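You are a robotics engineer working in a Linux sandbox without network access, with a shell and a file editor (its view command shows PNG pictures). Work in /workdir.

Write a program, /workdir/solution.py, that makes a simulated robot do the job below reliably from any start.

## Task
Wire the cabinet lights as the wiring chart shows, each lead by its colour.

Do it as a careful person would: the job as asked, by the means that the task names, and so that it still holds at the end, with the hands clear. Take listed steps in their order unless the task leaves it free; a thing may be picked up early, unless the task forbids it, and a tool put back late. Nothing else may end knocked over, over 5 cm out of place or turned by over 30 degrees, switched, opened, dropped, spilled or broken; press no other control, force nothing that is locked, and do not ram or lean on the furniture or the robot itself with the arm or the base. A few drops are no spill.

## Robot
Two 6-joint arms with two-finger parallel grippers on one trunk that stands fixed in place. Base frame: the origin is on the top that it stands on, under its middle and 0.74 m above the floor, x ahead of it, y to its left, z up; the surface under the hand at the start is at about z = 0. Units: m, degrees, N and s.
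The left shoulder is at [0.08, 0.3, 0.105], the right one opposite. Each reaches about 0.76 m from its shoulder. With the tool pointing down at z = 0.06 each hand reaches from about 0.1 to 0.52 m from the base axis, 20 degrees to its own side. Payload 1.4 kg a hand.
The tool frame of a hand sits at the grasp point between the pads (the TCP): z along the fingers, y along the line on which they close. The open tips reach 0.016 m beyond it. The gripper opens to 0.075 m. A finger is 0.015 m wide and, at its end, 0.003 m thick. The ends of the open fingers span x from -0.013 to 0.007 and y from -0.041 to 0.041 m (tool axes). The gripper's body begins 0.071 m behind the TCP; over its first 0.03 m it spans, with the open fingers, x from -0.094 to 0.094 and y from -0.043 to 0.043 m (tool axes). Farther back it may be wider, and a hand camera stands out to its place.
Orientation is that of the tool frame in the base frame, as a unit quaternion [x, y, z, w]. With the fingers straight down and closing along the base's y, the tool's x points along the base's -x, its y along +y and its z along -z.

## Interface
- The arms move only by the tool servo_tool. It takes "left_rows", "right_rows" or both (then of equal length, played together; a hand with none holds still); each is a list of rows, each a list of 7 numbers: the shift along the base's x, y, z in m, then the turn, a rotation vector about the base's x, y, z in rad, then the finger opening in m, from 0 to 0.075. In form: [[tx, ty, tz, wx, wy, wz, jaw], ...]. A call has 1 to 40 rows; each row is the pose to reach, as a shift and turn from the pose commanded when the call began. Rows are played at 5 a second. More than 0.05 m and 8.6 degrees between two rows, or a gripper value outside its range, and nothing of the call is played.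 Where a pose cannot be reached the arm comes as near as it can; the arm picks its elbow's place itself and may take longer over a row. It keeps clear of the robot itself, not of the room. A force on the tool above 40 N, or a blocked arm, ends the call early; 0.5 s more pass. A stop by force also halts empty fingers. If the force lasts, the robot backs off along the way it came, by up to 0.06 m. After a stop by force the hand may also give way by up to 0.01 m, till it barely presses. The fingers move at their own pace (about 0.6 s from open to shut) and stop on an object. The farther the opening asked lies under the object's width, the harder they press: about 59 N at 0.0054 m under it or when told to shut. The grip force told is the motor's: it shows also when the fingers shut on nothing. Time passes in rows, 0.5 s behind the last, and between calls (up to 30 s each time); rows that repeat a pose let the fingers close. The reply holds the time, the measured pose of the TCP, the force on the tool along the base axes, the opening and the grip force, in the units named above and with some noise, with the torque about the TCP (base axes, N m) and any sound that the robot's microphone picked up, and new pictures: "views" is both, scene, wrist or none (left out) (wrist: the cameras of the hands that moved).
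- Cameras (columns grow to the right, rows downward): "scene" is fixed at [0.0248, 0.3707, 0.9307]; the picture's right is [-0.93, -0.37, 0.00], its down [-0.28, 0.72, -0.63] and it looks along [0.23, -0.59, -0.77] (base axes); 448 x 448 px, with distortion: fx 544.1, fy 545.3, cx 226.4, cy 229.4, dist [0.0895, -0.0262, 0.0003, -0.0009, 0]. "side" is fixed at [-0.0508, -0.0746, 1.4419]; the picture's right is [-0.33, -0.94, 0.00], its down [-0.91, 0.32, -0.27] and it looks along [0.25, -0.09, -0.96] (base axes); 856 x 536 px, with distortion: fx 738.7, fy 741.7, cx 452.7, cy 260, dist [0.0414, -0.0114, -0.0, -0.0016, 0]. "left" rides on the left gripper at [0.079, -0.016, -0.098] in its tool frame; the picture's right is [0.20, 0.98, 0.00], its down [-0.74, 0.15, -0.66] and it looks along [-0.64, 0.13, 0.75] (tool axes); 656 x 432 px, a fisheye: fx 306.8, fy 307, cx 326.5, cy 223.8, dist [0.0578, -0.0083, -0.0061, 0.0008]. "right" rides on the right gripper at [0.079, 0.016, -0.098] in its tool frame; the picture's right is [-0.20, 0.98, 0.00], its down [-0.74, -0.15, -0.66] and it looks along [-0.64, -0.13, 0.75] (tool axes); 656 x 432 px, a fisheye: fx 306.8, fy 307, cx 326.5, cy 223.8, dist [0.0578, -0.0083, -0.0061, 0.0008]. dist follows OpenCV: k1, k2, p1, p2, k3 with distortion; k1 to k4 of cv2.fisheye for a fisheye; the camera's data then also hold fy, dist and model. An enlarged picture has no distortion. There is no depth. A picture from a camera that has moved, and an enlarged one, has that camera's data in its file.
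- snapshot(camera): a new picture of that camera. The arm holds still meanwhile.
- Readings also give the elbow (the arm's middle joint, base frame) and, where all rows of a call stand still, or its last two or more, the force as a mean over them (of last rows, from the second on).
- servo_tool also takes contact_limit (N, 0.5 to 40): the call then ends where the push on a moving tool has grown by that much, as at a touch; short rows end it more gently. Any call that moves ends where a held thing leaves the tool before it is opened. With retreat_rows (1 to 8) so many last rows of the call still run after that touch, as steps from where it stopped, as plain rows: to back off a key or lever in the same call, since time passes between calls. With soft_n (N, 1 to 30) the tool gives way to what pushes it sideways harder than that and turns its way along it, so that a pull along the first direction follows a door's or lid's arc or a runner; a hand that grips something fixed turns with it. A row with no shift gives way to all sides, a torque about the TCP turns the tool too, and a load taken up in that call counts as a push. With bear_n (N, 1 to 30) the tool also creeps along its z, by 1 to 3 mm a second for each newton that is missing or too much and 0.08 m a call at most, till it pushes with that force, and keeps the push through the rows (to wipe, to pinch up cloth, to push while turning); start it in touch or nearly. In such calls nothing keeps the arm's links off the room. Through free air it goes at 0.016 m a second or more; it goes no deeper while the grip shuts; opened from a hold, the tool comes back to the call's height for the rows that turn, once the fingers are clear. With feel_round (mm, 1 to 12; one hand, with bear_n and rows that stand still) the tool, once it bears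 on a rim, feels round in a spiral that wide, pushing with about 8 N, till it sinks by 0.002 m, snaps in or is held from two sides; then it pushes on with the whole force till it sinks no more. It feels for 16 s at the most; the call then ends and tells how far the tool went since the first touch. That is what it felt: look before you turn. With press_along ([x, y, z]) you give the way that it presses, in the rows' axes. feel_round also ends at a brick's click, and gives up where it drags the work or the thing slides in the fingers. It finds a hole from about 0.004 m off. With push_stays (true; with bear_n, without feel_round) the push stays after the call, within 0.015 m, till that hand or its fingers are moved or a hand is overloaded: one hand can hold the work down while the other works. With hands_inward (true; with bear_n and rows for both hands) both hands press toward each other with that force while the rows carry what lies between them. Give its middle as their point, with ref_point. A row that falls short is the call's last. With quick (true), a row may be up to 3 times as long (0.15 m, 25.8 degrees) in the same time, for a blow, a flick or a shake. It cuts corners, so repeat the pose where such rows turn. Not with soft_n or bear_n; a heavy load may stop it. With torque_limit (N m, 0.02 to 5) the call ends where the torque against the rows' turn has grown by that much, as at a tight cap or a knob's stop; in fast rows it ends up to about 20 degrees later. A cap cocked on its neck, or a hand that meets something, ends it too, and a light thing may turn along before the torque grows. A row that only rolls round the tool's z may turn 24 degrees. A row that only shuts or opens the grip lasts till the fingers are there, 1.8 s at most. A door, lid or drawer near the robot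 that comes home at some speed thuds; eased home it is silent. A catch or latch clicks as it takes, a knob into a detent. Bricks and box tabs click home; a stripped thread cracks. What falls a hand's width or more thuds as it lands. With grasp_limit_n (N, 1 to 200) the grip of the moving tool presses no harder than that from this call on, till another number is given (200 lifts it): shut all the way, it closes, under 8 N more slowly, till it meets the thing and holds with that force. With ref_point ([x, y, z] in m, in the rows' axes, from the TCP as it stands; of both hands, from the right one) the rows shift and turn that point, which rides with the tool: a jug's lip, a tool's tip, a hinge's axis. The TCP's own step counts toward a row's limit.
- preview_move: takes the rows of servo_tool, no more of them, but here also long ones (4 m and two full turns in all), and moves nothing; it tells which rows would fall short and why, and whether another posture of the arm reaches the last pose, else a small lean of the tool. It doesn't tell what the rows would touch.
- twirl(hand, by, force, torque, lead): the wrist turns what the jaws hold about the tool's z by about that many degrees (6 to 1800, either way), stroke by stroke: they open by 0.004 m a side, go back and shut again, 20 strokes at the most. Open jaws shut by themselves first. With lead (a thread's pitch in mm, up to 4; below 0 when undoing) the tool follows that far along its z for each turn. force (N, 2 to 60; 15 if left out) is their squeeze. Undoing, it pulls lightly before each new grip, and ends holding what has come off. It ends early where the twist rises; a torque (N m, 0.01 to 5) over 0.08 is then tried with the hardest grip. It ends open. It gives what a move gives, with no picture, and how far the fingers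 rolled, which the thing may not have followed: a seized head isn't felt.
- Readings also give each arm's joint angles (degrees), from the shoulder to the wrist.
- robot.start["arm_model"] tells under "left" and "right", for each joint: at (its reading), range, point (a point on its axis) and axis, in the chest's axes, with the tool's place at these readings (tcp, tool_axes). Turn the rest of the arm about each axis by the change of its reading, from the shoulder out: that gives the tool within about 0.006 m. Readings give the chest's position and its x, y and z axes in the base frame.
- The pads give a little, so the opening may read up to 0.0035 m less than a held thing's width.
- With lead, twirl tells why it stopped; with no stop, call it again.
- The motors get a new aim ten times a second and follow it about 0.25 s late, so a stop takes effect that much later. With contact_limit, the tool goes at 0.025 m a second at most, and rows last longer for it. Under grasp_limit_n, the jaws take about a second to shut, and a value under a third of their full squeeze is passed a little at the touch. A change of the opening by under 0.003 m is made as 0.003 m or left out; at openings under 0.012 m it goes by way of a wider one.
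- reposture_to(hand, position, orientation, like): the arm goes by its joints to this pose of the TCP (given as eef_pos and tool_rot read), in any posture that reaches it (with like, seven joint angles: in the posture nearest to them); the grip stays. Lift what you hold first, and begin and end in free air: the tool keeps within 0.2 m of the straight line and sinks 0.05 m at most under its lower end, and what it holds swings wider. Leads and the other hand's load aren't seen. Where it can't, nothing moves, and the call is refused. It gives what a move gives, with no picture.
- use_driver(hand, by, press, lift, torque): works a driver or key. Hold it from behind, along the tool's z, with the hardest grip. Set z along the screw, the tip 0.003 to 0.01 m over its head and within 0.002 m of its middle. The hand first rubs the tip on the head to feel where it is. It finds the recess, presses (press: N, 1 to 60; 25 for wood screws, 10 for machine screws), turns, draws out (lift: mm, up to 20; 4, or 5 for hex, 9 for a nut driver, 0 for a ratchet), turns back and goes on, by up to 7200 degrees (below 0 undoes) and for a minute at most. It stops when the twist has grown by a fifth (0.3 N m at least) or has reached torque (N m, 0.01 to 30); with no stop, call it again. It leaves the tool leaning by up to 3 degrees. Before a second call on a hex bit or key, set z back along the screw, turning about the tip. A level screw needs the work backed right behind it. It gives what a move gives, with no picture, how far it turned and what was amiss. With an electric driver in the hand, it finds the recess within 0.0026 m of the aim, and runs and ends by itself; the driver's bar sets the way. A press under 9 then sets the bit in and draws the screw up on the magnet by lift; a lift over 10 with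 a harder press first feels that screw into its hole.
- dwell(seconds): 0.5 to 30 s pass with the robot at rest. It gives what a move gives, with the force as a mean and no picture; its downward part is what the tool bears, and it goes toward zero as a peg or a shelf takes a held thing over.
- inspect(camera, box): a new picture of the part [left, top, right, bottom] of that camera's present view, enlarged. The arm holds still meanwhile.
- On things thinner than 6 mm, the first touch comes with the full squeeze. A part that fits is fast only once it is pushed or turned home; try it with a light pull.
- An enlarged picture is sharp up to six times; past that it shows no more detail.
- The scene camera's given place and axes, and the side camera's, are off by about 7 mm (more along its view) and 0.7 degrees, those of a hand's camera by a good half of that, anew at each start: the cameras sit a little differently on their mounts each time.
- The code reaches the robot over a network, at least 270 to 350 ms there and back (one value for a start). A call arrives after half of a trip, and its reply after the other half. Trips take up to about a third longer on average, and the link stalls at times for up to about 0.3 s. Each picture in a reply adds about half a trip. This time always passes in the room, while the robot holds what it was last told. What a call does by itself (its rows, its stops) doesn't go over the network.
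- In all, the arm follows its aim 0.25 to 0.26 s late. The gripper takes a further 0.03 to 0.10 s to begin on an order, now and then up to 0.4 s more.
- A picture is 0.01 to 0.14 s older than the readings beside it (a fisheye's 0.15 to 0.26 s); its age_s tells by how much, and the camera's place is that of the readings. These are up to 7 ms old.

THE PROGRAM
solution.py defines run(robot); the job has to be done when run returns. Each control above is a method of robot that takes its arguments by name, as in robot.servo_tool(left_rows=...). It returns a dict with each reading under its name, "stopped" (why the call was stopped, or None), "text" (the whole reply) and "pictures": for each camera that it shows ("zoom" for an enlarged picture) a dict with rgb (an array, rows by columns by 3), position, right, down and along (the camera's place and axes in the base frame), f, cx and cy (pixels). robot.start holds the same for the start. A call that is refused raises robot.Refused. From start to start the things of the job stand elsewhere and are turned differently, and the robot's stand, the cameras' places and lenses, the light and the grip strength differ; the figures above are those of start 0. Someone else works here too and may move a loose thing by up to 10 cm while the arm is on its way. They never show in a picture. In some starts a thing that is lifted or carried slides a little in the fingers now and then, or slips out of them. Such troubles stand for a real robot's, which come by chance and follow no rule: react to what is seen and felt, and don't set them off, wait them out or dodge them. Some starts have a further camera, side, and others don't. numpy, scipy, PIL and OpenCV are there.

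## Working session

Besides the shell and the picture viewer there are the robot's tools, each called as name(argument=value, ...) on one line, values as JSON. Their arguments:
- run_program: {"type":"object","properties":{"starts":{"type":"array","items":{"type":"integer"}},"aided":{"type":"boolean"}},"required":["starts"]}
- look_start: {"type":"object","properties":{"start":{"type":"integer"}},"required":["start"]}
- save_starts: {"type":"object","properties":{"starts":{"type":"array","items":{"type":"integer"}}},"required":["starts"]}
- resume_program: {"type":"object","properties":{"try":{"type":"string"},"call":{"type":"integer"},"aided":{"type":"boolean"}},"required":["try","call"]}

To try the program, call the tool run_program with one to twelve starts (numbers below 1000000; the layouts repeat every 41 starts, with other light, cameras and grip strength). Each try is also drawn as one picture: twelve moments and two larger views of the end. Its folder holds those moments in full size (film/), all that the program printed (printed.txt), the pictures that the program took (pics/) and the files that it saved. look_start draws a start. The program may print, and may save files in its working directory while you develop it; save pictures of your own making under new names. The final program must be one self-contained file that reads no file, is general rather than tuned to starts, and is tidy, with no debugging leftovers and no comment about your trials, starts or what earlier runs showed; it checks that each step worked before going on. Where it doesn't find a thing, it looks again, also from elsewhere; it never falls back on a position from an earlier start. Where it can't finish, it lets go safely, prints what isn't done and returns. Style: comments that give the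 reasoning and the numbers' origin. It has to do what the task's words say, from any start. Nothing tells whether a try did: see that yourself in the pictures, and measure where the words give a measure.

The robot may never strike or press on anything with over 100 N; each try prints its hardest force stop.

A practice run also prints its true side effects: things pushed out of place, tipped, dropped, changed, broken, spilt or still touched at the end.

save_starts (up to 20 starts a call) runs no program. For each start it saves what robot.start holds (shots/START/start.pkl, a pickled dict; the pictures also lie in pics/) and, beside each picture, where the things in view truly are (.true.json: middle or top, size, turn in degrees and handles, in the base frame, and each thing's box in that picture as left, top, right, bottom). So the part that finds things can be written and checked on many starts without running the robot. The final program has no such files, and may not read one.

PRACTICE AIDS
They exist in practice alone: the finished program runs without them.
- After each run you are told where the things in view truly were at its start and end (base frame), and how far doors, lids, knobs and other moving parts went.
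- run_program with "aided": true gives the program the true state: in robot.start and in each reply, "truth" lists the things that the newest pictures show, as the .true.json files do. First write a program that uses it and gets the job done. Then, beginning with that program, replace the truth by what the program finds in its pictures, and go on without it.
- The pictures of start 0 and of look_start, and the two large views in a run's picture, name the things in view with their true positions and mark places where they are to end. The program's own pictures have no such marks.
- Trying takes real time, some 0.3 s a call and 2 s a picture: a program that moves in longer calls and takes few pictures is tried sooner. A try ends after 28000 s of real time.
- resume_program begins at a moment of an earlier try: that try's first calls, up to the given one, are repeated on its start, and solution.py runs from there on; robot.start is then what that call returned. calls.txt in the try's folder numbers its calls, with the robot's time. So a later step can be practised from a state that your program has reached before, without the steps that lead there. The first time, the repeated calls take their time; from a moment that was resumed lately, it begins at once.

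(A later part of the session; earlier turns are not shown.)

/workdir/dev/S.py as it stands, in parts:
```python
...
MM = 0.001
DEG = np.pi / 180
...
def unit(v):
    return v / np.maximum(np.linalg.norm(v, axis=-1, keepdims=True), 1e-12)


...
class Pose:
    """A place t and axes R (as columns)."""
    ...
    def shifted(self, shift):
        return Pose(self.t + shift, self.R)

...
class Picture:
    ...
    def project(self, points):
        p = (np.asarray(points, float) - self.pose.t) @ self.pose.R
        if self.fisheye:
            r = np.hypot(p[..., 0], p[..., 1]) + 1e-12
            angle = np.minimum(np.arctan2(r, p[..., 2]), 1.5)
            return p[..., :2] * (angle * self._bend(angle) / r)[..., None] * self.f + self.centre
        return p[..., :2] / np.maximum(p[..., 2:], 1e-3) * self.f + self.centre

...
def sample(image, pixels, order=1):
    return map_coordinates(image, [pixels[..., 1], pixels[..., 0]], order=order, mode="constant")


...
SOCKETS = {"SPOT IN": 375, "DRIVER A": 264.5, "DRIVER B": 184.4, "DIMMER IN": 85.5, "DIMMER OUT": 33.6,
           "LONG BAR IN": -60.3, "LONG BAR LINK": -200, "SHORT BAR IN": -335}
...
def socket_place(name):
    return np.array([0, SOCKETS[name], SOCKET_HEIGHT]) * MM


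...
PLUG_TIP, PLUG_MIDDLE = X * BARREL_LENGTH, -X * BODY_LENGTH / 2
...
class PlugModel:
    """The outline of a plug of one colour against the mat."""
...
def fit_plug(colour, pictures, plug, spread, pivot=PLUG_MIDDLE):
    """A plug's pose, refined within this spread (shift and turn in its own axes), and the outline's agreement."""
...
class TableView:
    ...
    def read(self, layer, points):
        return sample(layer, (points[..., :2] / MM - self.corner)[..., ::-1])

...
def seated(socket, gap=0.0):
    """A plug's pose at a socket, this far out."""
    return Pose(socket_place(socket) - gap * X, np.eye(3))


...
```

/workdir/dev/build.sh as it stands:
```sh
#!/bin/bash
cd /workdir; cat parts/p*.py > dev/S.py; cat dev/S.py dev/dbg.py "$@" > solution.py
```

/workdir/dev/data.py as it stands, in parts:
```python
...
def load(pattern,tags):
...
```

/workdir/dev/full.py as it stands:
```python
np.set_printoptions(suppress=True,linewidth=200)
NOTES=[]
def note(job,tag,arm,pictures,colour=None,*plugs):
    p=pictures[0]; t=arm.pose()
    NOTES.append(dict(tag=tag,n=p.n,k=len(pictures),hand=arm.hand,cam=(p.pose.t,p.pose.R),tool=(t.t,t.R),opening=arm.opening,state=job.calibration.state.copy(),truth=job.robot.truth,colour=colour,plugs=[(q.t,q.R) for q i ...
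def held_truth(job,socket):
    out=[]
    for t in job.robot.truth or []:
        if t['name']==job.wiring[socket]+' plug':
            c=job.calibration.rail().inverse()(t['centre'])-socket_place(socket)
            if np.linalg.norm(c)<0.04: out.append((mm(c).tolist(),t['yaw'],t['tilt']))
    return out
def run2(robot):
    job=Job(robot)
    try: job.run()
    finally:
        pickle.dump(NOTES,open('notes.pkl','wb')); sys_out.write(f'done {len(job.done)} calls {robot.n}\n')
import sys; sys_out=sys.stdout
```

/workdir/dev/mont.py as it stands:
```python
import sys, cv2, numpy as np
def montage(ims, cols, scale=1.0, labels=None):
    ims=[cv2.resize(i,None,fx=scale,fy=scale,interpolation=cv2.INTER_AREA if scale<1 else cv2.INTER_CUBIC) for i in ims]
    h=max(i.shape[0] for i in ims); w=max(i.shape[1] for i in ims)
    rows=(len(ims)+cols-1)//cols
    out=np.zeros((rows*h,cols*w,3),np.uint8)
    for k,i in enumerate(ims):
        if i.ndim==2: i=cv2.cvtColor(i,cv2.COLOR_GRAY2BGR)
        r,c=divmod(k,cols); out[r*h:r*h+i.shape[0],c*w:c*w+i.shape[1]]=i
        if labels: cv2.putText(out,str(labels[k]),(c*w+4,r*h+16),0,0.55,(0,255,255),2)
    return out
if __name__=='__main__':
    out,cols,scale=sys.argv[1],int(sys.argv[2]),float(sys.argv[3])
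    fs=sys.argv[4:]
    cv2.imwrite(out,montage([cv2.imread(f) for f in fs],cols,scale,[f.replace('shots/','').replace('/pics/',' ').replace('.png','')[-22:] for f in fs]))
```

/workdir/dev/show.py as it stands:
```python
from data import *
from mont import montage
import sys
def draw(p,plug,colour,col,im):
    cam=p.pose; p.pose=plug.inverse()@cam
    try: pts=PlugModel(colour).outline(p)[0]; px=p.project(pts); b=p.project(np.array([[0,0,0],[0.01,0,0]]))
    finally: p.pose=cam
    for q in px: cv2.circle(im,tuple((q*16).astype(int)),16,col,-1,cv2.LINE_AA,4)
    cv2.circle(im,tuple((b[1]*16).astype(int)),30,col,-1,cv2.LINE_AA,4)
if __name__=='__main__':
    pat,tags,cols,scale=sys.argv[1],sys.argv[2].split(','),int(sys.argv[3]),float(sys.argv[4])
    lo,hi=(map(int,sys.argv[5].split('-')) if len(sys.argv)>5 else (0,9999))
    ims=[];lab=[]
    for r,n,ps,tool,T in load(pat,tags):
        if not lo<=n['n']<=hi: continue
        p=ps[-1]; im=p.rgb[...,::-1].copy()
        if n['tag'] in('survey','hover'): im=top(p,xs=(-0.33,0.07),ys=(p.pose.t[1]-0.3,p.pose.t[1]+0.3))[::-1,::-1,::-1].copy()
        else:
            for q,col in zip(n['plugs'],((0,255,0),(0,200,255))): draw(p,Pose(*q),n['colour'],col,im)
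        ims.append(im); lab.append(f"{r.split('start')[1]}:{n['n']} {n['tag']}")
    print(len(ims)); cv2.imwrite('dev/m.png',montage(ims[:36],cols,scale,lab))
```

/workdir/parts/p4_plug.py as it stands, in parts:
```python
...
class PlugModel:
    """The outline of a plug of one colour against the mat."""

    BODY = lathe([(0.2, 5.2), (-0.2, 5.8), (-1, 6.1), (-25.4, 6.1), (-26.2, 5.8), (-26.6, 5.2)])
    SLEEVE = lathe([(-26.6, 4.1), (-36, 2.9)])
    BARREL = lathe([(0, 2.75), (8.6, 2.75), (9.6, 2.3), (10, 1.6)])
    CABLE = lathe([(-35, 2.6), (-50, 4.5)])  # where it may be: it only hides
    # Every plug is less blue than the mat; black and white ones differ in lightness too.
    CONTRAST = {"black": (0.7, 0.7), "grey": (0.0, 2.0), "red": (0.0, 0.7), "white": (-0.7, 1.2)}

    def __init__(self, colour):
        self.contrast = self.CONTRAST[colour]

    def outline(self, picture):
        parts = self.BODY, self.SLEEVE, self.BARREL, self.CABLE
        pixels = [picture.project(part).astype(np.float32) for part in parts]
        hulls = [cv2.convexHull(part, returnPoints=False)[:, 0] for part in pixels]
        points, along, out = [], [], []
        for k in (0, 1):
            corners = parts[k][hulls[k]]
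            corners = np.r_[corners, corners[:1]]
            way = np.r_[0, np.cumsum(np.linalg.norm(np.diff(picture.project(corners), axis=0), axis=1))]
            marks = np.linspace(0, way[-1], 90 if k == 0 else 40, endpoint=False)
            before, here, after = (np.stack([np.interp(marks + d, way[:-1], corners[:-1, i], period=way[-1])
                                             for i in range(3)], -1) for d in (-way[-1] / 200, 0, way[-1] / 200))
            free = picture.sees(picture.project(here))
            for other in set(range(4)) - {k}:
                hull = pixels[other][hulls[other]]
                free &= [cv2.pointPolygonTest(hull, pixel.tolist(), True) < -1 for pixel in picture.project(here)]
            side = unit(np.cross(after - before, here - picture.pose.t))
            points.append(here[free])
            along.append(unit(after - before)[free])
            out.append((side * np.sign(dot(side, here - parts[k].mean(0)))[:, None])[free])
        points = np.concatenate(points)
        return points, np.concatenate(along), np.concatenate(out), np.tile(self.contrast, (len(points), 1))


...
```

View /workdir/dev/m.png

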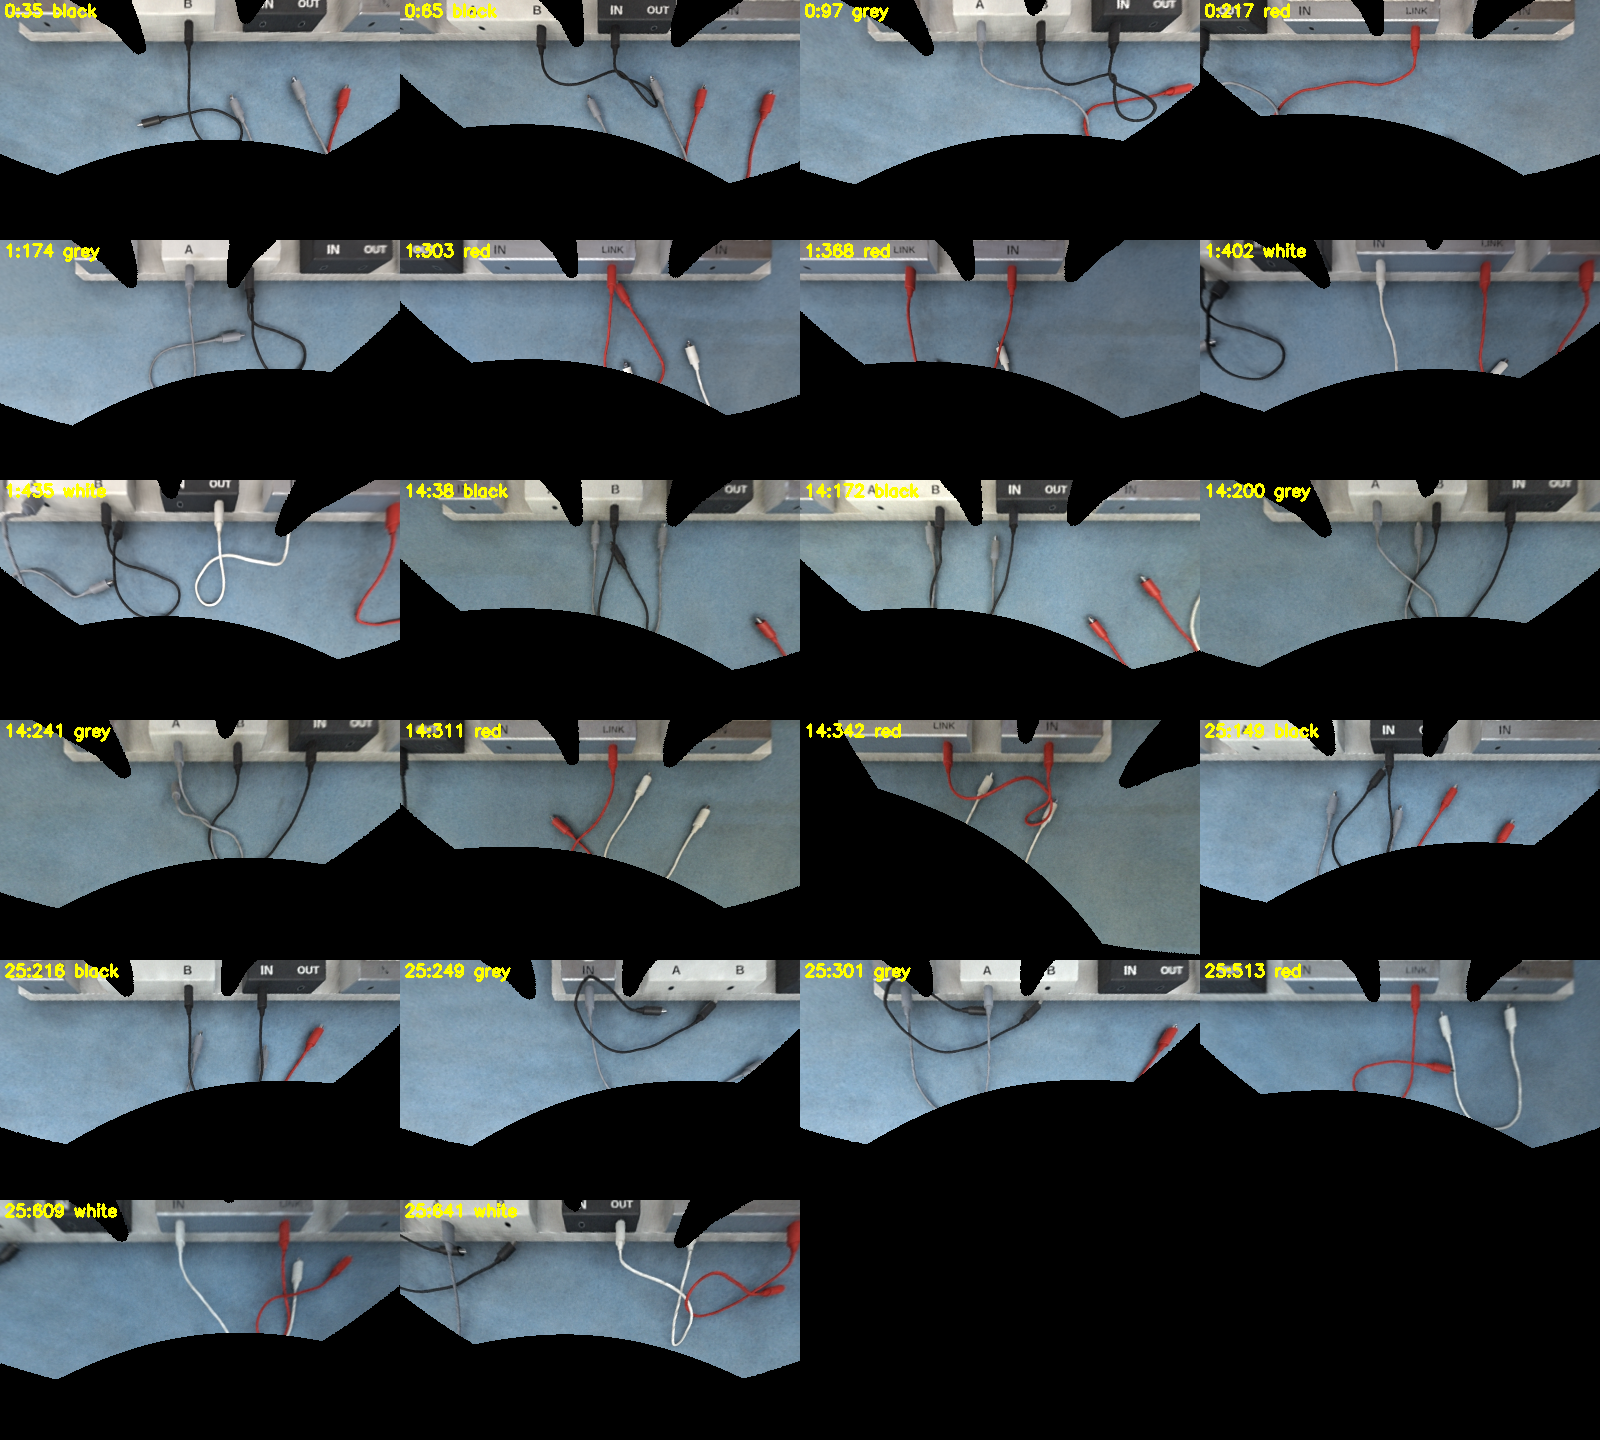

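```bash
cd /workdir && grep -E "^plug in|  push|  ramp|  relax|  check|  held|snap|  settle" runs/019_start14/out.txt | sed -E 's/ +/ /g; s/\(\[/(/; s/\], /;/' | cut -c1-150 | head -75
```

```text
plug in black [-21.7 274.4] DRIVER B right 22.0
 settle 3 [-0.2 -0.4 -0.8] [ 0.4 -0.6 -0.1]
 held 21 0.8 [0.6 0.1 0.7] [ 0.6 -0.1 0.3] [-0. -1. 0.6]
 settle 3 [ 0.7 -0.8 0.9] [-0.1 0.3 -0. ]
 push 29 4 () [ 4.7 -0.7 0.8] [-0.4 -0.9 -0.4] [(-11.1, 7.9, 0.5;-91.0, 90)]
 push 30 8 () [ 7.1 -1.3 1.2] [-0.5 -0.3 -0.5] [(-10.1, 7.9, 0.5;-91.0, 89)]
 push 31 12 () [10.3 -2.5 1.7] [-0.5 -0.7 -0.7] [(-8.1, 7.9, 0.5;-91.0, 89)]
 ramp 32 15 [11.8 -3. 2. ] [-0.9 -0.2 -0.7] [(-8.1, 7.9, 1.5;-91.0, 88)]
 text 33 heard: snap
 ramp 33 18 [16.3 -3.7 1.9] [-0.5 -0.9 -0.8] [(-3.1, 8.0, 0.5;-91.0, 89)]
 relax 34 [11.5 0.8 0.3] [-0.2 0.1 -0. ] [(-3.1, 8.0, 0.5;-91.0, 89)]
 check 39 DRIVER B 0.74 [ 2.8 0.4 -0.4] [-0. -0.9 -0.6] [(-2.8, 7.2, 0.5;-91.0, 89)]
plug in black [-39.4 184.5] DIMMER IN right 22.0
 settle 3 [-1.9 -0.9 -2.8] [-0.6 1.5 0.2]
 held 53 0.56 [ 1.5 -0.5 -1. ] [ 1.6 -0.6 0.5] [-0. 3.8 0.2]
 settle 3 [-0.2 0. 0.3] [-0.4 -0.5 0.5]
 push 61 4 () [ 6.8 -0.8 1.8] [-0.1 -1. -0.4] [(-9.9, 6.4, 0.5;-94.0, 73)]
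 push 62 8 () [ 8.2 -2.5 0.3] [-0.4 0. -0.3] [(-9.9, 4.4, -0.5;-94.0, 72)]
 push 63 12 () [ 9.1 -2.3 0.5] [-0.6 0.1 -0.5] [(-8.9, 4.4, -0.5;-95.0, 72)]
 push 64 5 (0.004, -0.004, 0) [ 7.5 -2.3 -1.7] [-0.4 0.5 -0.3] [(-9.9, 4.4, -2.5;-95.0, 72)]
 push 65 4 () [ 6.9 -1.1 -1.2] [-0.5 0.4 -0.1] [(-9.9, 4.4, -2.5;-95.0, 72)]
 push 66 8 () [ 8.2 -2.5 -0.2] [-0.6 0. -0.4] [(-9.9, 4.4, -1.5;-95.0, 72)]
 push 67 12 () [ 9.3 -3.6 0.9] [-0.7 0.1 -0.5] [(-8.9, 4.4, -0.5;-95.0, 72)]
 push 68 0 () [ 6.4 -1.2 -2.8] [-0.3 0.8 -0.2] [(-9.9, 4.4, -2.5;-95.0, 71)]
 held 70 0.56 [-0.1 -0.1 0.1] [-0.1 -0. 0.1] [-0. -0. -0.1]
 settle 3 [1.3 0.9 0.4] [0.2 0. 0.6]
 push 78 4 () [ 6.4 -0.3 3.9] [ 0.3 -1.3 -0.3] [(-9.9, 6.2, 2.5;-94.0, 74)]
 push 79 8 () [ 7.4 -1.9 1.9] [-0.2 -0.3 -0.3] [(-9.8, 5.2, 0.5;-94.0, 73)]
 push 80 12 () [ 8.5 -2.6 2.6] [-0.4 -0.1 -0.4] [(-9.8, 5.2, 0.5;-94.0, 72)]
 push 81 5 (0.004, -0.004, 0) [ 7.2 -3.7 0.3] [-0.5 0.6 -0.1] [(-9.8, 2.2, -1.5;-94.0, 72)]
 push 82 4 () [ 6.7 -3.1 0.4] [-0.5 0.1 -0.1] [(-9.8, 2.2, -1.5;-94.0, 72)]
 push 83 8 () [ 7.9 -5. 0.9] [-0.5 0. -0.3] [(-9.8, 2.2, -1.5;-94.0, 72)]
 push 84 12 () [ 9. -4.9 2. ] [-0.7 0.1 -0.5] [(-8.8, 2.2, -0.5;-94.0, 72)]
 push 85 0 () [ 6.1 -2. -1.4] [-0.4 1. 0.1] [(-9.8, 3.2, -1.5;-94.0, 72)]
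 held 87 0.55 [ 0. -0.1 0.5] [ 0. -0. 0.2] [-0. -0.8 -0.1]
 settle 3 [-1. -0.4 -0.1] [0.2 0.2 0.4]
 push 95 4 () [7. 0.3 1.8] [-0. -1.2 -0.3] [(-9.9, 6.0, -0.5;-94.0, 73)]
 push 96 8 () [ 8.3 -1.2 0.3] [-0.6 0.1 -0.5] [(-9.9, 6.0, -1.5;-94.0, 72)]
 push 97 12 () [ 9.1 -3.6 -1.5] [-0.7 0.1 -0.5] [(-8.8, 5.0, -3.5;-94.0, 71)]
 push 98 5 (0.004, -0.004, 0) [ 7.9 -2.2 -2. ] [-0.3 0.5 -0.3] [(-9.8, 5.0, -3.5;-94.0, 71)]
 push 99 4 () [ 7.5 -1.7 -2.2] [-0.4 0.2 -0.1] [(-9.8, 5.0, -4.5;-94.0, 71)]
 push 100 8 () [ 8.5 -2. -1.6] [-0.5 0. -0.3] [(-9.8, 5.0, -4.5;-94.0, 71)]
 push 101 12 () [ 9.5 -3. -0.4] [-0.6 0. -0.3] [(-8.8, 5.0, -3.5;-94.0, 71)]
 push 102 0 () [ 6.6 0.4 -3.4] [-0.3 0.7 0.2] [(-9.9, 6.0, -4.5;-94.0, 71)]
 held 104 0.53 [-0.2 -0. -0.4] [-0.2 0. 0. ] [-0. 1. -0.1]
 settle 3 [0.5 0.9 1. ] [ 0.2 -0.1 0.4]
 push 112 4 () [ 6.8 -1.7 5.2] [-0. -1.3 -0.3] [(-9.8, 4.9, 3.5;-94.0, 74)]
 push 113 8 () [ 7.9 -2.5 5.2] [-0.2 0.1 -0. ] [(-8.8, 4.9, 4.5;-93.0, 72)]
 push 114 12 () [ 8.5 -2.4 5.6] [-0.3 0. -0.2] [(-8.8, 4.9, 4.5;-94.0, 72)]
 push 115 5 (0.004, -0.004, 0) [ 7. -3.3 0.8] [-0.8 0.3 -0.1] [(-9.8, 2.9, -0.5;-94.0, 72)]
 push 116 4 () [ 7.1 -2.5 1.4] [-0.5 0.3 -0.2] [(-9.8, 2.9, -0.5;-94.0, 72)]
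 push 117 8 () [ 8. -4.3 2.2] [-0.6 0. -0.5] [(-9.8, 2.9, -0.5;-94.0, 72)]
 push 118 12 () [ 8.9 -4.3 2.6] [-1.2 0. -0.5] [(-8.8, 2.9, -0.5;-94.0, 72)]
 push 119 0 () [ 6.1 -1.8 -1.3] [-0.4 0.7 0. ] [(-9.8, 2.9, -1.5;-94.0, 72)]
 held 121 0.52 [ 0.1 -0.1 0.6] [ 0.1 -0. 0.1] [-0. -1.2 -0.1]
 settle 3 [-1.3 -0.6 -1.1] [0. 0.8 0.7]
 push 129 4 () [7. 0.5 1.7] [-0.1 -1.1 -0.2] [(-9.9, 7.8, -0.5;-94.0, 73)]
 push 130 8 () [ 8.4 -0.6 0.3] [-0.5 -0.1 -0.2] [(-9.9, 6.8, -2.5;-94.0, 72)]
 push 131 12 () [ 9.4 -1.5 -0.4] [-0.6 0.1 -0.5] [(-8.9, 6.8, -2.5;-94.0, 71)]
 push 132 5 (0.004, -0.004, 0) [ 7.5 -1.7 -3.5] [-0.8 0.3 -0.5] [(-9.8, 4.8, -5.5;-94.0, 71)]
 push 133 4 () [ 7.4 -1.9 -2.8] [-0.7 0.4 -0.4] [(-9.8, 4.8, -5.5;-94.0, 71)]
 push 134 8 () [ 8.6 -3.1 -2.1] [-0.7 0.1 -0.6] [(-9.8, 4.8, -5.5;-94.0, 71)]
 push 135 12 () [ 9.4 -3.3 -1.9] [-0.8 0.2 -0.4] [(-8.8, 4.8, -4.5;-94.0, 71)]
 push 136 0 () [ 6.4 0.3 -5.8] [0. 0.7 0.1] [(-9.8, 5.8, -7.5;-94.0, 71)]
plug in black [-9.1 84.6] DIMMER IN right 22.0
 settle 3 [-0.5 -0.2 0.2] [ 0.2 -0.2 -0.3]
 held 153 0.99 [ 0.9 -0.3 1.4] [ 0.9 -0.3 0.5] [-0. -2.3 -0. ]
 settle 3 [-1.5 0.6 0.2] [0.1 0.7 0.5]
 push 161 4 () [ 4.5 -0.9 1.3] [-0.2 -0.9 -0.1] [(-11.1, 4.3, 1.5;-91.0, 88)]
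 push 162 8 () [ 7.9 -1.5 1.7] [-0.2 -0.4 -0.4] [(-9.1, 4.3, 1.5;-91.0, 87)]
 push 163 12 () [10.4 -2. 1.9] [-0.2 -0.5 -0.5] [(-7.1, 4.3, 1.5;-91.0, 87)]
 ramp 164 15 [11.8 -2. 2. ] [-0.5 0. -0.2] [(-6.1, 4.4, 1.5;-91.0, 87)]
 ramp 165 18 [13. -2.6 1.9] [-0.7 0.1 -0.4] [(-5.1, 4.4, 1.5;-91.0, 87)]
 ramp 166 21 [13.8 -3.4 2.4] [-0.6 0. -0.5] [(-5.1, 4.4, 1.5;-91.0, 87)]
 text 167 heard: snap
```

```bash
cd /workdir && grep -h -E "  held" runs/019*/out.txt | awk '{printf "%s ", $3}'; echo; grep -h -E "  low" runs/019*/out.txt | awk '{printf "%s ", $2}'; echo; grep -h -E "  hover" runs/019*/out.txt | awk '{printf "%s ", $2}'; echo;  grep -h -E "  shut" runs/019*/out.txt | awk '{printf "%s ", $2}'; echo; grep -h "locate" runs/019*/out.txt | awk '{print $4}' | sort | uniq -c; cat runs/019*/printed.txt | head -20; grep -h SETBACK runs/019*/out.txt | cut -d' ' -f3- | sed -E 's/[0-9.]+//g' | cut -c1-110 | sort | uniq -c | sort -rn
```

```text
0.89 0.91 0.88 0.77 0.91 0.9 0.73 0.82 0.64 0.62 0.75 0.07 0.89 0.91 0.86 0.8 0.56 0.56 0.55 0.53 0.52 0.99 0.97 0.87 0.98 0.92 0.75 0.88 0.82 0.83 0.82 0.79 0.79 0.81 0.85 0.86 0.85 0.53 0.48 0.44 0.96 1.0 0.92 0.96 0.96 0.95 0.94 0.97 0.89 1.0 0.96 
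0.88 0.84 0.74 0.79 0.53 0.7 0.95 0.94 0.94 1.0 1.0 0.99 0.99 0.95 1.0 0.66 0.58 0.55 0.23 0.19 0.26 0.8 0.54 0.82 0.64 0.74 0.69 0.8 0.81 0.7 0.63 0.64 0.61 0.78 0.4 0.71 0.77 0.74 0.89 0.76 0.81 0.61 0.9 0.86 0.76 0.64 0.45 0.65 0.78 0.97 
1.0 0.99 0.74 0.86 0.45 0.85 1.0 0.94 0.96 1.0 1.0 1.0 0.95 1.0 1.0 0.68 0.73 0.61 0.43 0.43 0.44 0.93 0.58 0.61 1.0 0.95 0.76 1.0 0.67 0.64 0.84 0.62 0.6 0.87 0.53 0.96 0.89 0.59 0.49 1.0 1.0 0.68 0.89 0.99 0.84 0.68 0.75 0.78 0.51 0.58 
0.0108 0.011 0.0108 0.011 0.0226 0.011 0.0 0.0 0.0 0.0 0.0 0.0 0.0 0.0 0.0 0.0111 0.0108 0.0108 0.0111 0.0108 0.0111 0.0108 0.0108 0.0108 0.0111 0.0111 0.0108 0.011 0.011 0.0108 0.0108 0.011 0.011 0.0108 0.0108 0.011 0.0107 0.011 0.011 0.0107 0.011 0.0107 0.011 0.0112 0.011 0.0107 0.0106 
      1 False
    274 True
done 3 calls 383
real 1110 cpu 45
done 4 calls 437
real 1327 cpu 36
done 4 calls 402
t call last):
  File "solution.py", line 1274, in run
    try: run2(robot)
         ~~~~^^^^^^^
  File "solution.py", line 1292, in run2
    try: job.run()
         ~~~~~~~^^
  File "solution.py", line 1241, in run
    self.let_go(arm)
    ~~~~~~~~~~~^^^^^
  File "solution.py", line 1144, in let_go
    arm.move(Pose([*pose.t[:2] - 0.01 * X[:2], 0.09], pose.R), pace=0.02)
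    ~~~~~~~~^^^^^^^^^^^^^^^^^^^^^^^^^^^^^^^^^^^^^^^^^^^^^^^^^^^^^^^^^^^^^
  File "solution.py", line 804, in move
    raise Setback(f"the {self.hand} arm did not get there")
     13 the grey plug no longer lies there
      6 the fingers did not shut on the white plug alone
      4 the right arm was stopped: stopped in row  (right hand): the arm was blocked; the commanded pose is now the me
      3 the fingers did not shut on the red plug alone
      3 the black plug is not between the fingers
      2 the red plug no longer lies there
      2 the left arm was stopped: stopped in row  (left hand): the arm was blocked; the commanded pose is now the meas
      2 the left arm did not get there
      2 no hand reaches a red plug
      1 the right arm was stopped: stopped in row  (right hand): the arm was blocked (hand on something outside); the 
      1 the right arm did not get there
      1 the red plug does not find LONG BAR LINK
      1 the left arm was stopped: stopped in row  (left hand): the force on the tool passed its limit at  N (the readi
      1 the left arm was stopped: stopped in row  (left hand): the arm was blocked (hand on something outside); the co
      1 the fingers did not shut on the grey plug alone
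      1 the black plug no longer lies there
      1 the black plug does not find DIMMER IN
```

```bash
cd /workdir && python - <<'E'
import glob,re
for f in sorted(glob.glob('runs/019*/out.txt')):
    L=open(f).read().split('\n'); 
    for i,l in enumerate(L):
        if l.startswith('  relax') or (l.startswith('SETBACK') and any('ramp' in x for x in L[i-3:i])):
            j=i-1
            while not L[j].startswith('  push'): j-=1
            pushes=[x for x in L[j-2:j+1]]; ramps=[x for x in L[j:i] if x.startswith('  ramp')]
            g=lambda x:re.sub(r'\s+',' ',re.search(r'\[([^\]]*)\]',x).group(1)).strip()
            t=lambda x:re.sub(r'[\[\]() ]','',x[x.rfind('[(['):]) if '[([' in x else ''
            ck=[x for x in L[i:i+12] if x.startswith('  check')]
            print(f[9:16],'4N:',g(pushes[0]),'| 12N:',g(pushes[2]),'|',ramps[-1].split()[2],g(ramps[-1]),'SNAP' if any('snap' in x for x in L[j:i]) else '--',t(ramps[-1]),'| relax',g(l) if 'relax' in l else 'stop', '| ck', (ck[0].split('[')[0].split()[-1]+' '+g(ck[0])) if ck else '')
E
```

```text
start0/ 4N: 5. -0.8 0.8 | 12N: 10.5 -1.9 1.5 | 21 17.9 -2.8 2.4 SNAP -8.2,-8.1,1.5,-91.0,88 | relax 12.8 0.1 0.1 | ck 0.78 1.7 0.9 0.1
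start0/ 4N: 4.5 -0.2 0.6 | 12N: 9.6 -0.7 1.4 | 24 17.8 -1.8 2.5 SNAP -9.8,-9.8,1.5,-91.0,87 | relax 12.2 1.9 0.1 | ck 0.64 2. 0. -0.2
start0/ 4N: 2.3 -0.3 1.5 | 12N: 8. -1.5 2.2 | 18 15. -2.9 2.9 SNAP -7.5,-9.6,0.5,-90.0,90 | relax 9.9 0.3 1. | ck 0.21 1.2 0.4 0.2
start0/ 4N: -20. -8.9 -10.9 | 12N: -16.2 -11.1 -8.6 | 30 7.9 -19.8 -0.9 -- -15.8,-26.9,0.5,-89.0,86,-6.5,-10.1,0.5,-90.0,90 | relax stop | ck 
start0/ 4N: 7.8 1.2 0.9 | 12N: 9.8 1.3 1.6 | 15 14.6 1.5 1.8 SNAP -15.3,-11.3,0.5,-91.0,92 | relax 10.6 0.4 0.5 | ck 0.92 1.5 0.2 -0.5
start1/ 4N: 5.4 1.6 1.5 | 12N: 10.1 1.7 1.7 | 27 14.2 1.8 3.2 -- -26.1,2.0,2.5,-89.0,84 | relax stop | ck 
start1/ 4N: 7.3 1.2 0.9 | 12N: 9.1 1.2 1.7 | 33 10.9 1.4 5.1 -- -27.2,-6.6,-17.5,-111.0,63,-23.2,2.4,2.5,-86.0,84 | relax stop | ck 
start1/ 4N: 4.5 -0.1 1. | 12N: 7.3 0.6 0.9 | 24 15.1 0.3 3. SNAP -22.1,1.6,1.5,-90.0,87 | relax 10. -0.3 0.5 | ck 0.28 1.1 0.5 0.2
start1/ 4N: -21.3 0.2 -8.3 | 12N: -18.5 -0.7 -6.8 | 27 -15.3 -1.9 -1.1 -- -23.0,2.7,3.5,-91.0,81 | relax stop | ck 
start1/ 4N: 11.6 -1.1 1.3 | 12N: 13.4 -1.4 1.3 | 27 17.3 -2.8 2.1 -- -22.2,3.8,3.5,-91.0,83 | relax stop | ck 
start1/ 4N: 7.3 -0.8 1.5 | 12N: 10. -1.5 1.5 | 21 16.9 -2.1 2.4 SNAP -24.5,-13.8,-23.5,119.0,90,-16.7,4.3,1.5,91.0,89 | relax 12.3 -0.6 1.1 | ck 0.79 2. 0.3 -0.4
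start1/ 4N: 9.1 0. 4.1 | 12N: 18.3 -0.7 6.8 | 24 32.5 -1.2 8. -- -10.1,2.3,-2.5,80.0,2 | relax stop | ck 
start1/ 4N: 6.2 -1. 0.5 | 12N: 8.1 -0.8 1. | 18 14.4 -0.6 2.3 SNAP -15.4,3.7,-0.5,91.0,93 | relax 11.1 0.2 0.2 | ck 0.89 1.1 0.3 -0.5
start1/ 4N: 6.2 -1.6 1.9 | 12N: 8.4 -1.9 2.4 | 18 14.8 -2.8 3. SNAP -18.4,4.1,0.5,-89.0,92 | relax 9.5 0.5 2.1 | ck 0.85 0.5 0.2 0.3
start1/ 4N: 8.2 -1. 0.3 | 12N: 11. -1.8 0.5 | 18 17.6 -3. 1.4 SNAP -19.3,4.2,-0.5,91.0,93 | relax 11.4 0.6 1.7 | ck 0.68 0.5 0.2 0.1
start14 4N: 4.7 -0.7 0.8 | 12N: 10.3 -2.5 1.7 | 18 16.3 -3.7 1.9 SNAP -3.1,8.0,0.5,-91.0,89 | relax 11.5 0.8 0.3 | ck 0.74 2.8 0.4 -0.4
start14 4N: 4.5 -0.9 1.3 | 12N: 10.4 -2. 1.9 | 24 18.2 -3.4 3.1 SNAP -1.1,4.4,1.5,-91.0,87 | relax 13.1 0.3 0.6 | ck 0.62 2.5 0.1 -0.4
start14 4N: 2.7 -1.3 1.9 | 12N: 9.2 -3. 2.6 | 18 15.7 -4.8 3.4 SNAP -4.6,4.2,0.5,-90.0,91 | relax 10.3 -0.2 1.1 | ck 0.19 0.3 0.5 0.1
start14 4N: -18.6 -0.5 -9.6 | 12N: -14.7 -2.2 -8.4 | 33 -7.7 -9.2 -4.5 -- -32.9,-0.2,-3.5,-91.0,81,-5.9,-0.7,2.5,-78.0,85 | relax -23.5 0.8 -7.2 | ck 0.16 -0.3 -0.1 -0.
start14 4N: 3.8 0. 0.3 | 12N: 9.9 2. 1.3 | 18 16. 2.1 1.5 SNAP 6.2,10.0,0.5,-89.0,90 | relax 11.7 -0.4 0.3 | ck 0.81 2.9 0.2 -0.6
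start14 4N: 4.2 0.8 1.2 | 12N: 11.3 3.5 2.1 | 18 17.7 4.3 2.1 SNAP 10.5,10.2,0.5,-90.0,89 | relax 11.5 -0.3 1.1 | ck 0.91 1.7 0.3 -0.5
start14 4N: 1.3 0.1 0.9 | 12N: 7.2 1. 2.5 | 27 12.8 -0.1 3.7 -- -2.8,10.0,0.5,-90.0,89 | relax stop | ck 
start25 4N: 8.7 0.6 3.6 | 12N: 14.5 1.3 2.4 | 30 20.4 4.3 3.9 -- -12.6,-2.5,3.5,-89.0,83 | relax stop | ck 
start25 4N: 7.1 1.7 0.9 | 12N: 9.7 3. 1.3 | 15 14.7 2.5 1.9 SNAP -20.2,14.9,-23.5,-128.0,90,-4.4,-5.3,0.5,-89.0,91 | relax 11. 1.6 -0. | ck 0.67 1.8 0.4 -0.5
start25 4N: 7.6 1.6 1.3 | 12N: 8.9 1.8 1.6 | 21 16.9 1.9 1.6 SNAP -3.5,-5.6,0.5,-89.0,89 | relax 12.8 0.8 0.7 | ck 0.78 2. 0.6 -0.3
start25 4N: 3.7 -0.7 1.9 | 12N: 6. -1.1 2.4 | 21 12.1 -2. 2.6 SNAP -4.0,-6.6,0.5,-89.0,91 | relax 7.4 1. 1.5 | ck 0.37 -0.7 -0.3 0.1
start25 4N: 4.6 0.8 2. | 12N: 6.7 1.3 3. | 21 14.1 1.3 3.7 SNAP -5.3,-6.5,0.5,-89.0,90 | relax 9.9 1.6 2. | ck 0.19 -1.6 0. 0.2
start25 4N: 6.5 -1.6 1.2 | 12N: 8.9 -1.9 1.2 | 21 15.7 -2.4 2.9 SNAP -4.2,-1.8,1.5,-90.0,89 | relax 10.7 1.2 0.8 | ck 0.79 1.6 0.2 -0.2
start25 4N: 4.6 1.8 3.3 | 12N: 6.8 1.5 3.8 | 27 11.1 1.5 5.5 -- -11.4,-2.1,3.5,-91.0,83 | relax stop | ck 
start25 4N: 4.9 -2.2 2.5 | 12N: 8. -2.5 2.7 | 18 14.5 -3.2 4.1 SNAP -5.6,-2.0,0.5,-89.0,89 | relax 9.5 -0.3 2.7 | ck 0.75 0.6 -0.2 0.3
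start25 4N: 6.7 -1.3 2.4 | 12N: 9.2 -2.2 2.6 | 15 14.4 -2.6 3.8 SNAP -5.4,-2.0,0.5,89.0,91 | relax 9.8 0.7 3.8 | ck 0.84 1.6 -0.1 0.3
```

```bash
cd /workdir && cat > dev/t25.py <<'E'
from data import *
import sys
L=pickle.load(open('runs/019_start14/log.pkl','rb')); print(list(L[33][2].keys()), L[33][2].get('heard'))
W=dict(zip(SOCKETS, np.repeat(["grey", "black", "white", "red"], 2)))
for r,n,ps,tool,T in load('019*',('check',)):
    P=Pose(*n['plugs'][0]); s=min(SOCKETS,key=lambda s:abs(socket_place(s)[1]-P.t[1])); c=n['colour']
    out=[]
    for con in ([PlugModel.CONTRAST[c]]+([(0.7,1.0),(1.0,0.7),(0.5,1.5)] if c=='grey' else [])):
        old=PlugModel.CONTRAST[c]; PlugModel.CONTRAST[c]=con
        q,a=fit_plug(c,ps[::-1],seated(s),[3*MM,.5*MM,.4*MM,1e-4,2*DEG,2*DEG],PLUG_TIP)
        q1,a1=fit_plug(c,ps[:1],seated(s),[3*MM,.5*MM,.4*MM,1e-4,2*DEG,2*DEG],PLUG_TIP)
        neg=[fit_plug(c,ps[::-1],seated(s).shifted(Y*d),[3*MM,.5*MM,.4*MM,1e-4,2*DEG,2*DEG],PLUG_TIP)[1] for d in (-0.022,0.022)]
        PlugModel.CONTRAST[c]=old
        out.append(f'{a:.2f} x{(q.t-socket_place(s))[0]*1000:.1f} w{a1:.2f} neg{max(neg):.2f}')
    print(r[9:],n['n'],c,s,' | '.join(out))
E
python dev/t25.py
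```

```text
['stopped', 'text', 'time', 'left_eef_pos', 'left_tool_rot', 'left_wrist_force', 'left_wrist_torque', 'left_grip_width', 'left_grasp_force', 'left_joint angles', 'left_elbow', 'right_eef_pos', 'right_tool_rot', 'right_wrist_force', 'right_wrist_torque', 'right_grip_width', 'right_grasp_force', 'right_joint angles', 'right_elbow', "right joints allow a turn about the tool's z of", 'chest position', 'chest axes', 'heard', 'truth', 'pictures', 'real'] snap
0 35 black DRIVER B 0.78 x1.7 w0.79 neg0.00
0 65 black DIMMER IN 0.64 x2.0 w0.78 neg0.00
0 97 grey DRIVER A 0.21 x1.2 w0.20 neg0.00 | 0.18 x1.2 w0.25 neg0.01 | 0.31 x1.6 w0.43 neg0.02 | 0.12 x1.1 w0.14 neg0.00
0 217 red LONG BAR LINK 0.92 x1.5 w0.94 neg0.00
1 174 grey DRIVER A 0.28 x1.1 w0.31 neg0.00 | 0.17 x1.0 w0.25 neg0.00 | 0.27 x1.1 w0.36 neg0.01 | 0.18 x1.1 w0.15 neg0.00
1 303 red LONG BAR LINK 0.79 x2.0 w0.82 neg0.00
1 368 red SHORT BAR IN 0.89 x1.1 w0.80 neg0.00
1 402 white LONG BAR IN 0.85 x0.5 w0.88 neg0.02
1 435 white DIMMER OUT 0.68 x0.5 w0.68 neg0.01
14 38 black DRIVER B 0.74 x2.8 w0.59 neg0.02
14 172 black DIMMER IN 0.62 x2.5 w0.53 neg0.01
14 200 grey DRIVER A 0.19 x0.3 w0.11 neg0.02 | 0.24 x0.2 w0.32 neg0.00 | 0.34 x0.3 w0.48 neg0.00 | 0.16 x0.2 w0.17 neg0.00
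14 241 grey DRIVER A 0.16 x-0.3 w0.20 neg0.03 | 0.10 x0.4 w0.11 neg0.00 | 0.20 x0.2 w0.25 neg0.02 | 0.09 x-0.3 w0.06 neg0.01
14 311 red LONG BAR LINK 0.81 x2.9 w0.80 neg0.00
14 342 red SHORT BAR IN 0.91 x1.7 w0.73 neg0.00
25 149 black DIMMER IN 0.67 x1.8 w0.52 neg0.00
25 216 black DRIVER B 0.78 x2.0 w0.95 neg0.00
25 249 grey SPOT IN 0.37 x-0.7 w0.40 neg0.12 | 0.16 x0.2 w0.07 neg0.13 | 0.21 x0.3 w0.11 neg0.12 | 0.18 x0.0 w0.07 neg0.11
25 301 grey DRIVER A 0.19 x-1.6 w0.17 neg0.03 | 0.04 x-0.4 w0.05 neg0.04 | 0.10 x0.8 w0.13 neg0.08 | 0.03 x-0.7 w0.04 neg0.04
25 513 red LONG BAR LINK 0.79 x1.6 w0.63 neg0.00
25 609 white LONG BAR IN 0.75 x0.6 w0.89 neg0.03
25 641 white DIMMER OUT 0.84 x1.6 w0.84 neg0.02
```

```bash
cd /workdir && cat > dev/t26.py <<'E'
from data import *
from mont import montage
from show import draw
ims=[];lab=[]
for r,n,ps,tool,T in load('019*',('check',)):
    if n['colour']!='grey': continue
    p=ps[-1]; im=p.rgb[...,::-1].copy(); P=Pose(*n['plugs'][0]); draw(p,P,'grey',(0,255,0),im)
    c=p.project(P(PLUG_MIDDLE)).astype(int); crop=lambda a:a[max(c[1]-130,0):c[1]+130,max(c[0]-80,0):c[0]+80]
    b=np.clip((p.blue+0.2)*400,0,255).astype(np.uint8)
    ims.append(np.vstack([crop(p.rgb[...,::-1]),crop(im),np.dstack([crop(b)]*3)])); lab.append(f"{r[9:]}:{n['n']}")
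cv2.imwrite('dev/m.png',montage(ims,6,1.2,lab))
E
python dev/t26.py
```

```text
(no output)
```

View /workdir/dev/m.png

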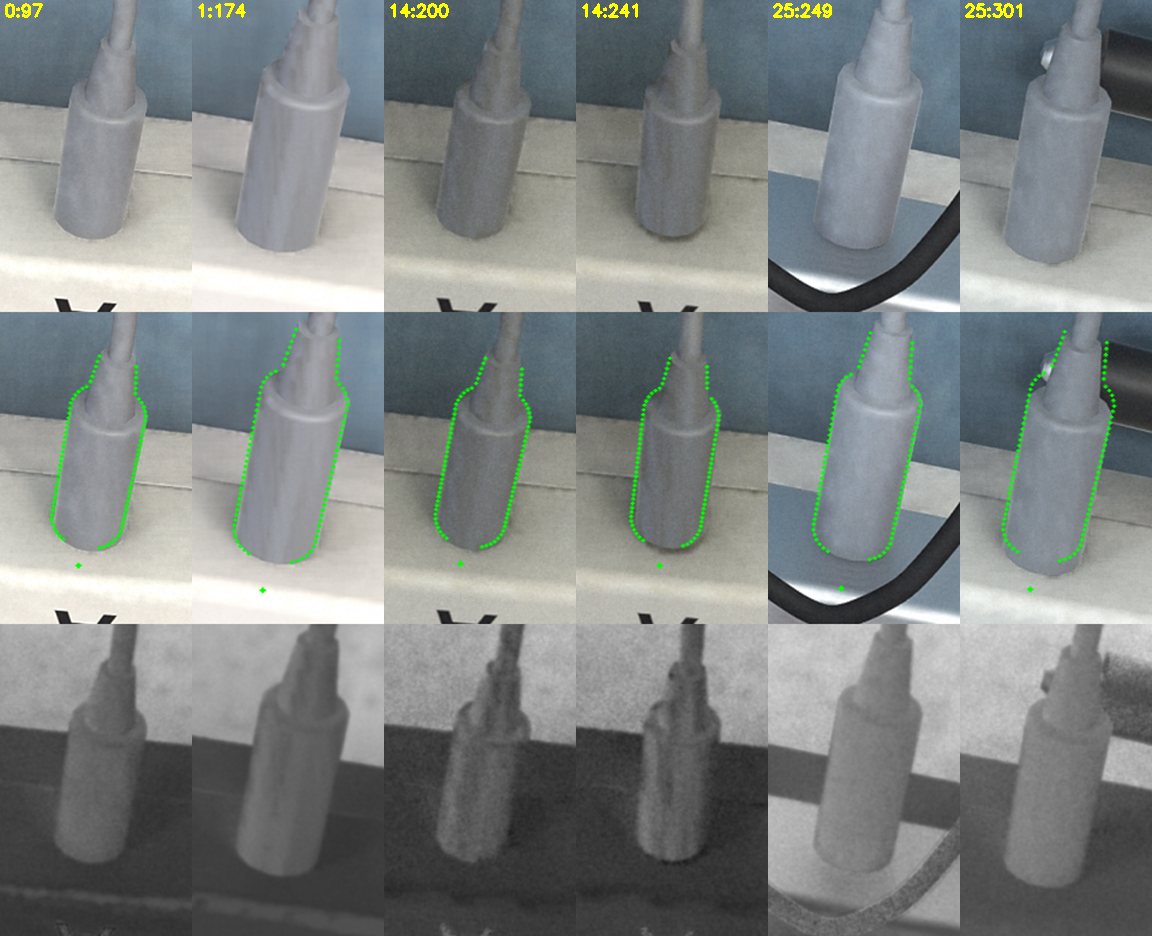

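```bash
cd /workdir && python - <<'E'
import re
f='parts/p4_plug.py'; s=open(f).read()
s=s.replace('''    """The outline of a plug of one colour against the mat."""
''','''    """The outline of a plug of one colour against the mat, or with no colour against whatever lies behind it."""
''')
s=s.replace("self.contrast = self.CONTRAST[colour]","self.contrast = self.CONTRAST.get(colour)")
s=s.replace('''        points = np.concatenate(points)
        return points, np.concatenate(along), np.concatenate(out), np.tile(self.contrast, (len(points), 1))
''','''        points, along, out = map(np.concatenate, (points, along, out))
        if self.contrast:
            return points, along, out, np.tile(self.contrast, (len(points), 1))
        outside, inside = (picture.project(points + offset * MM * out) for offset in (1.5, -1.5))
        rise = np.stack([sample(image, outside) - sample(image, inside) for image in (picture.light, picture.blue)], -1)
        return points, along, out, unit(rise * [1, 2]) * [1, 2]
''')
open(f,'w').write(s)
E
bash dev/build.sh dev/full.py; cat > dev/t25.py <<'E'
from data import *
for r,n,ps,tool,T in load('019*',('check',)):
    P=Pose(*n['plugs'][0]); s=min(SOCKETS,key=lambda s:abs(socket_place(s)[1]-P.t[1])); c=n['colour']
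    sp=[3*MM,.5*MM,.4*MM,1e-4,2*DEG,2*DEG]
    q,a=fit_plug(None,ps[::-1],seated(s),sp,PLUG_TIP); q1,a1=fit_plug(None,ps[:1],seated(s),sp,PLUG_TIP)
    q2,a2=fit_plug(None,ps[::-1],seated(s).shifted(X*0.005),sp,PLUG_TIP)
    neg=[fit_plug(None,ps[::-1],seated(s).shifted(Y*d),sp,PLUG_TIP)[1] for d in (-0.022,0.022)]
    others=[(round(fit_plug(None,ps[:1],seated(o),sp,PLUG_TIP)[1],2),o in n['done']) for o in SOCKETS if o!=s and abs(SOCKETS[o]-SOCKETS[s])<145]
    print(r[9:],n['n'],c,s,f'{a:.2f} x{(q.t-socket_place(s))[0]*1000:.1f} w{a1:.2f} x{(q1.t-socket_place(s))[0]*1000:.1f} off {a2:.2f} x{(q2.t-socket_place(s))[0]*1000:.1f} neg{max(neg):.2f}',[(float(a),int(b)) for a,b in others])
E
python dev/t25.py
```

```text
0 35 black DRIVER B 0.78 x1.7 w0.75 x0.8 off 0.78 x1.8 neg0.02 [(0.0, 0), (0.21, 0)]
0 65 black DIMMER IN 0.70 x1.8 w0.82 x1.4 off 0.69 x2.0 neg0.06 [(0.97, 1), (0.13, 0)]
0 97 grey DRIVER A 0.60 x1.8 w0.81 x0.6 off 0.60 x2.2 neg0.03 [(0.12, 0), (0.91, 1)]
0 217 red LONG BAR LINK 0.92 x1.6 w0.95 x0.2 off 0.92 x1.7 neg0.06 [(0.1, 0), (0.08, 0)]
1 174 grey DRIVER A 0.69 x1.0 w0.85 x0.6 off 0.71 x1.1 neg0.01 [(0.09, 0), (0.77, 0)]
1 303 red LONG BAR LINK 0.79 x2.0 w0.90 x0.7 off 0.79 x2.2 neg0.15 [(0.09, 0), (0.07, 0)]
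1 368 red SHORT BAR IN 0.92 x1.2 w0.93 x0.2 off 0.93 x1.4 neg0.02 [(0.59, 1)]
1 402 white LONG BAR IN 0.88 x0.5 w0.89 x1.2 off 0.87 x0.8 neg0.07 [(0.06, 0), (0.91, 1)]
1 435 white DIMMER OUT 0.77 x0.7 w0.76 x0.5 off 0.80 x1.0 neg0.02 [(0.13, 0), (0.0, 1)]
14 38 black DRIVER B 0.75 x2.8 w0.58 x0.2 off 0.75 x3.0 neg0.09 [(0.09, 0), (0.1, 0)]
14 172 black DIMMER IN 0.68 x2.4 w0.60 x2.6 off 0.67 x2.6 neg0.06 [(0.7, 1), (0.17, 0)]
14 200 grey DRIVER A 0.65 x0.2 w0.93 x0.0 off 0.66 x0.8 neg0.03 [(0.14, 0), (0.55, 1)]
14 241 grey DRIVER A 0.58 x-0.9 w0.87 x-0.9 off 0.57 x-0.4 neg0.02 [(0.09, 0), (0.67, 1)]
14 311 red LONG BAR LINK 0.81 x2.9 w0.78 x0.3 off 0.81 x3.1 neg0.06 [(0.11, 0), (0.16, 0)]
14 342 red SHORT BAR IN 0.92 x1.6 w0.76 x-0.3 off 0.92 x1.8 neg0.07 [(0.63, 1)]
25 149 black DIMMER IN 0.74 x1.6 w0.67 x1.3 off 0.73 x1.8 neg0.08 [(0.04, 0), (0.05, 0)]
25 216 black DRIVER B 0.79 x2.0 w0.92 x0.9 off 0.79 x2.2 neg0.03 [(0.05, 0), (0.85, 1)]
25 249 grey SPOT IN 0.67 x-0.8 w0.81 x-0.9 off 0.66 x-0.6 neg0.15 [(0.1, 0)]
25 301 grey DRIVER A 0.60 x0.7 w0.83 x0.4 off 0.60 x0.9 neg0.14 [(0.66, 1), (0.11, 1)]
25 513 red LONG BAR LINK 0.79 x1.6 w0.63 x0.1 off 0.79 x1.7 neg0.06 [(0.07, 0), (0.19, 0)]
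25 609 white LONG BAR IN 0.77 x0.5 w0.91 x-0.1 off 0.75 x0.9 neg0.07 [(0.21, 0), (0.77, 1)]
25 641 white DIMMER OUT 0.88 x1.6 w0.92 x1.3 off 0.88 x1.8 neg0.06 [(0.14, 1), (0.0, 1)]
```

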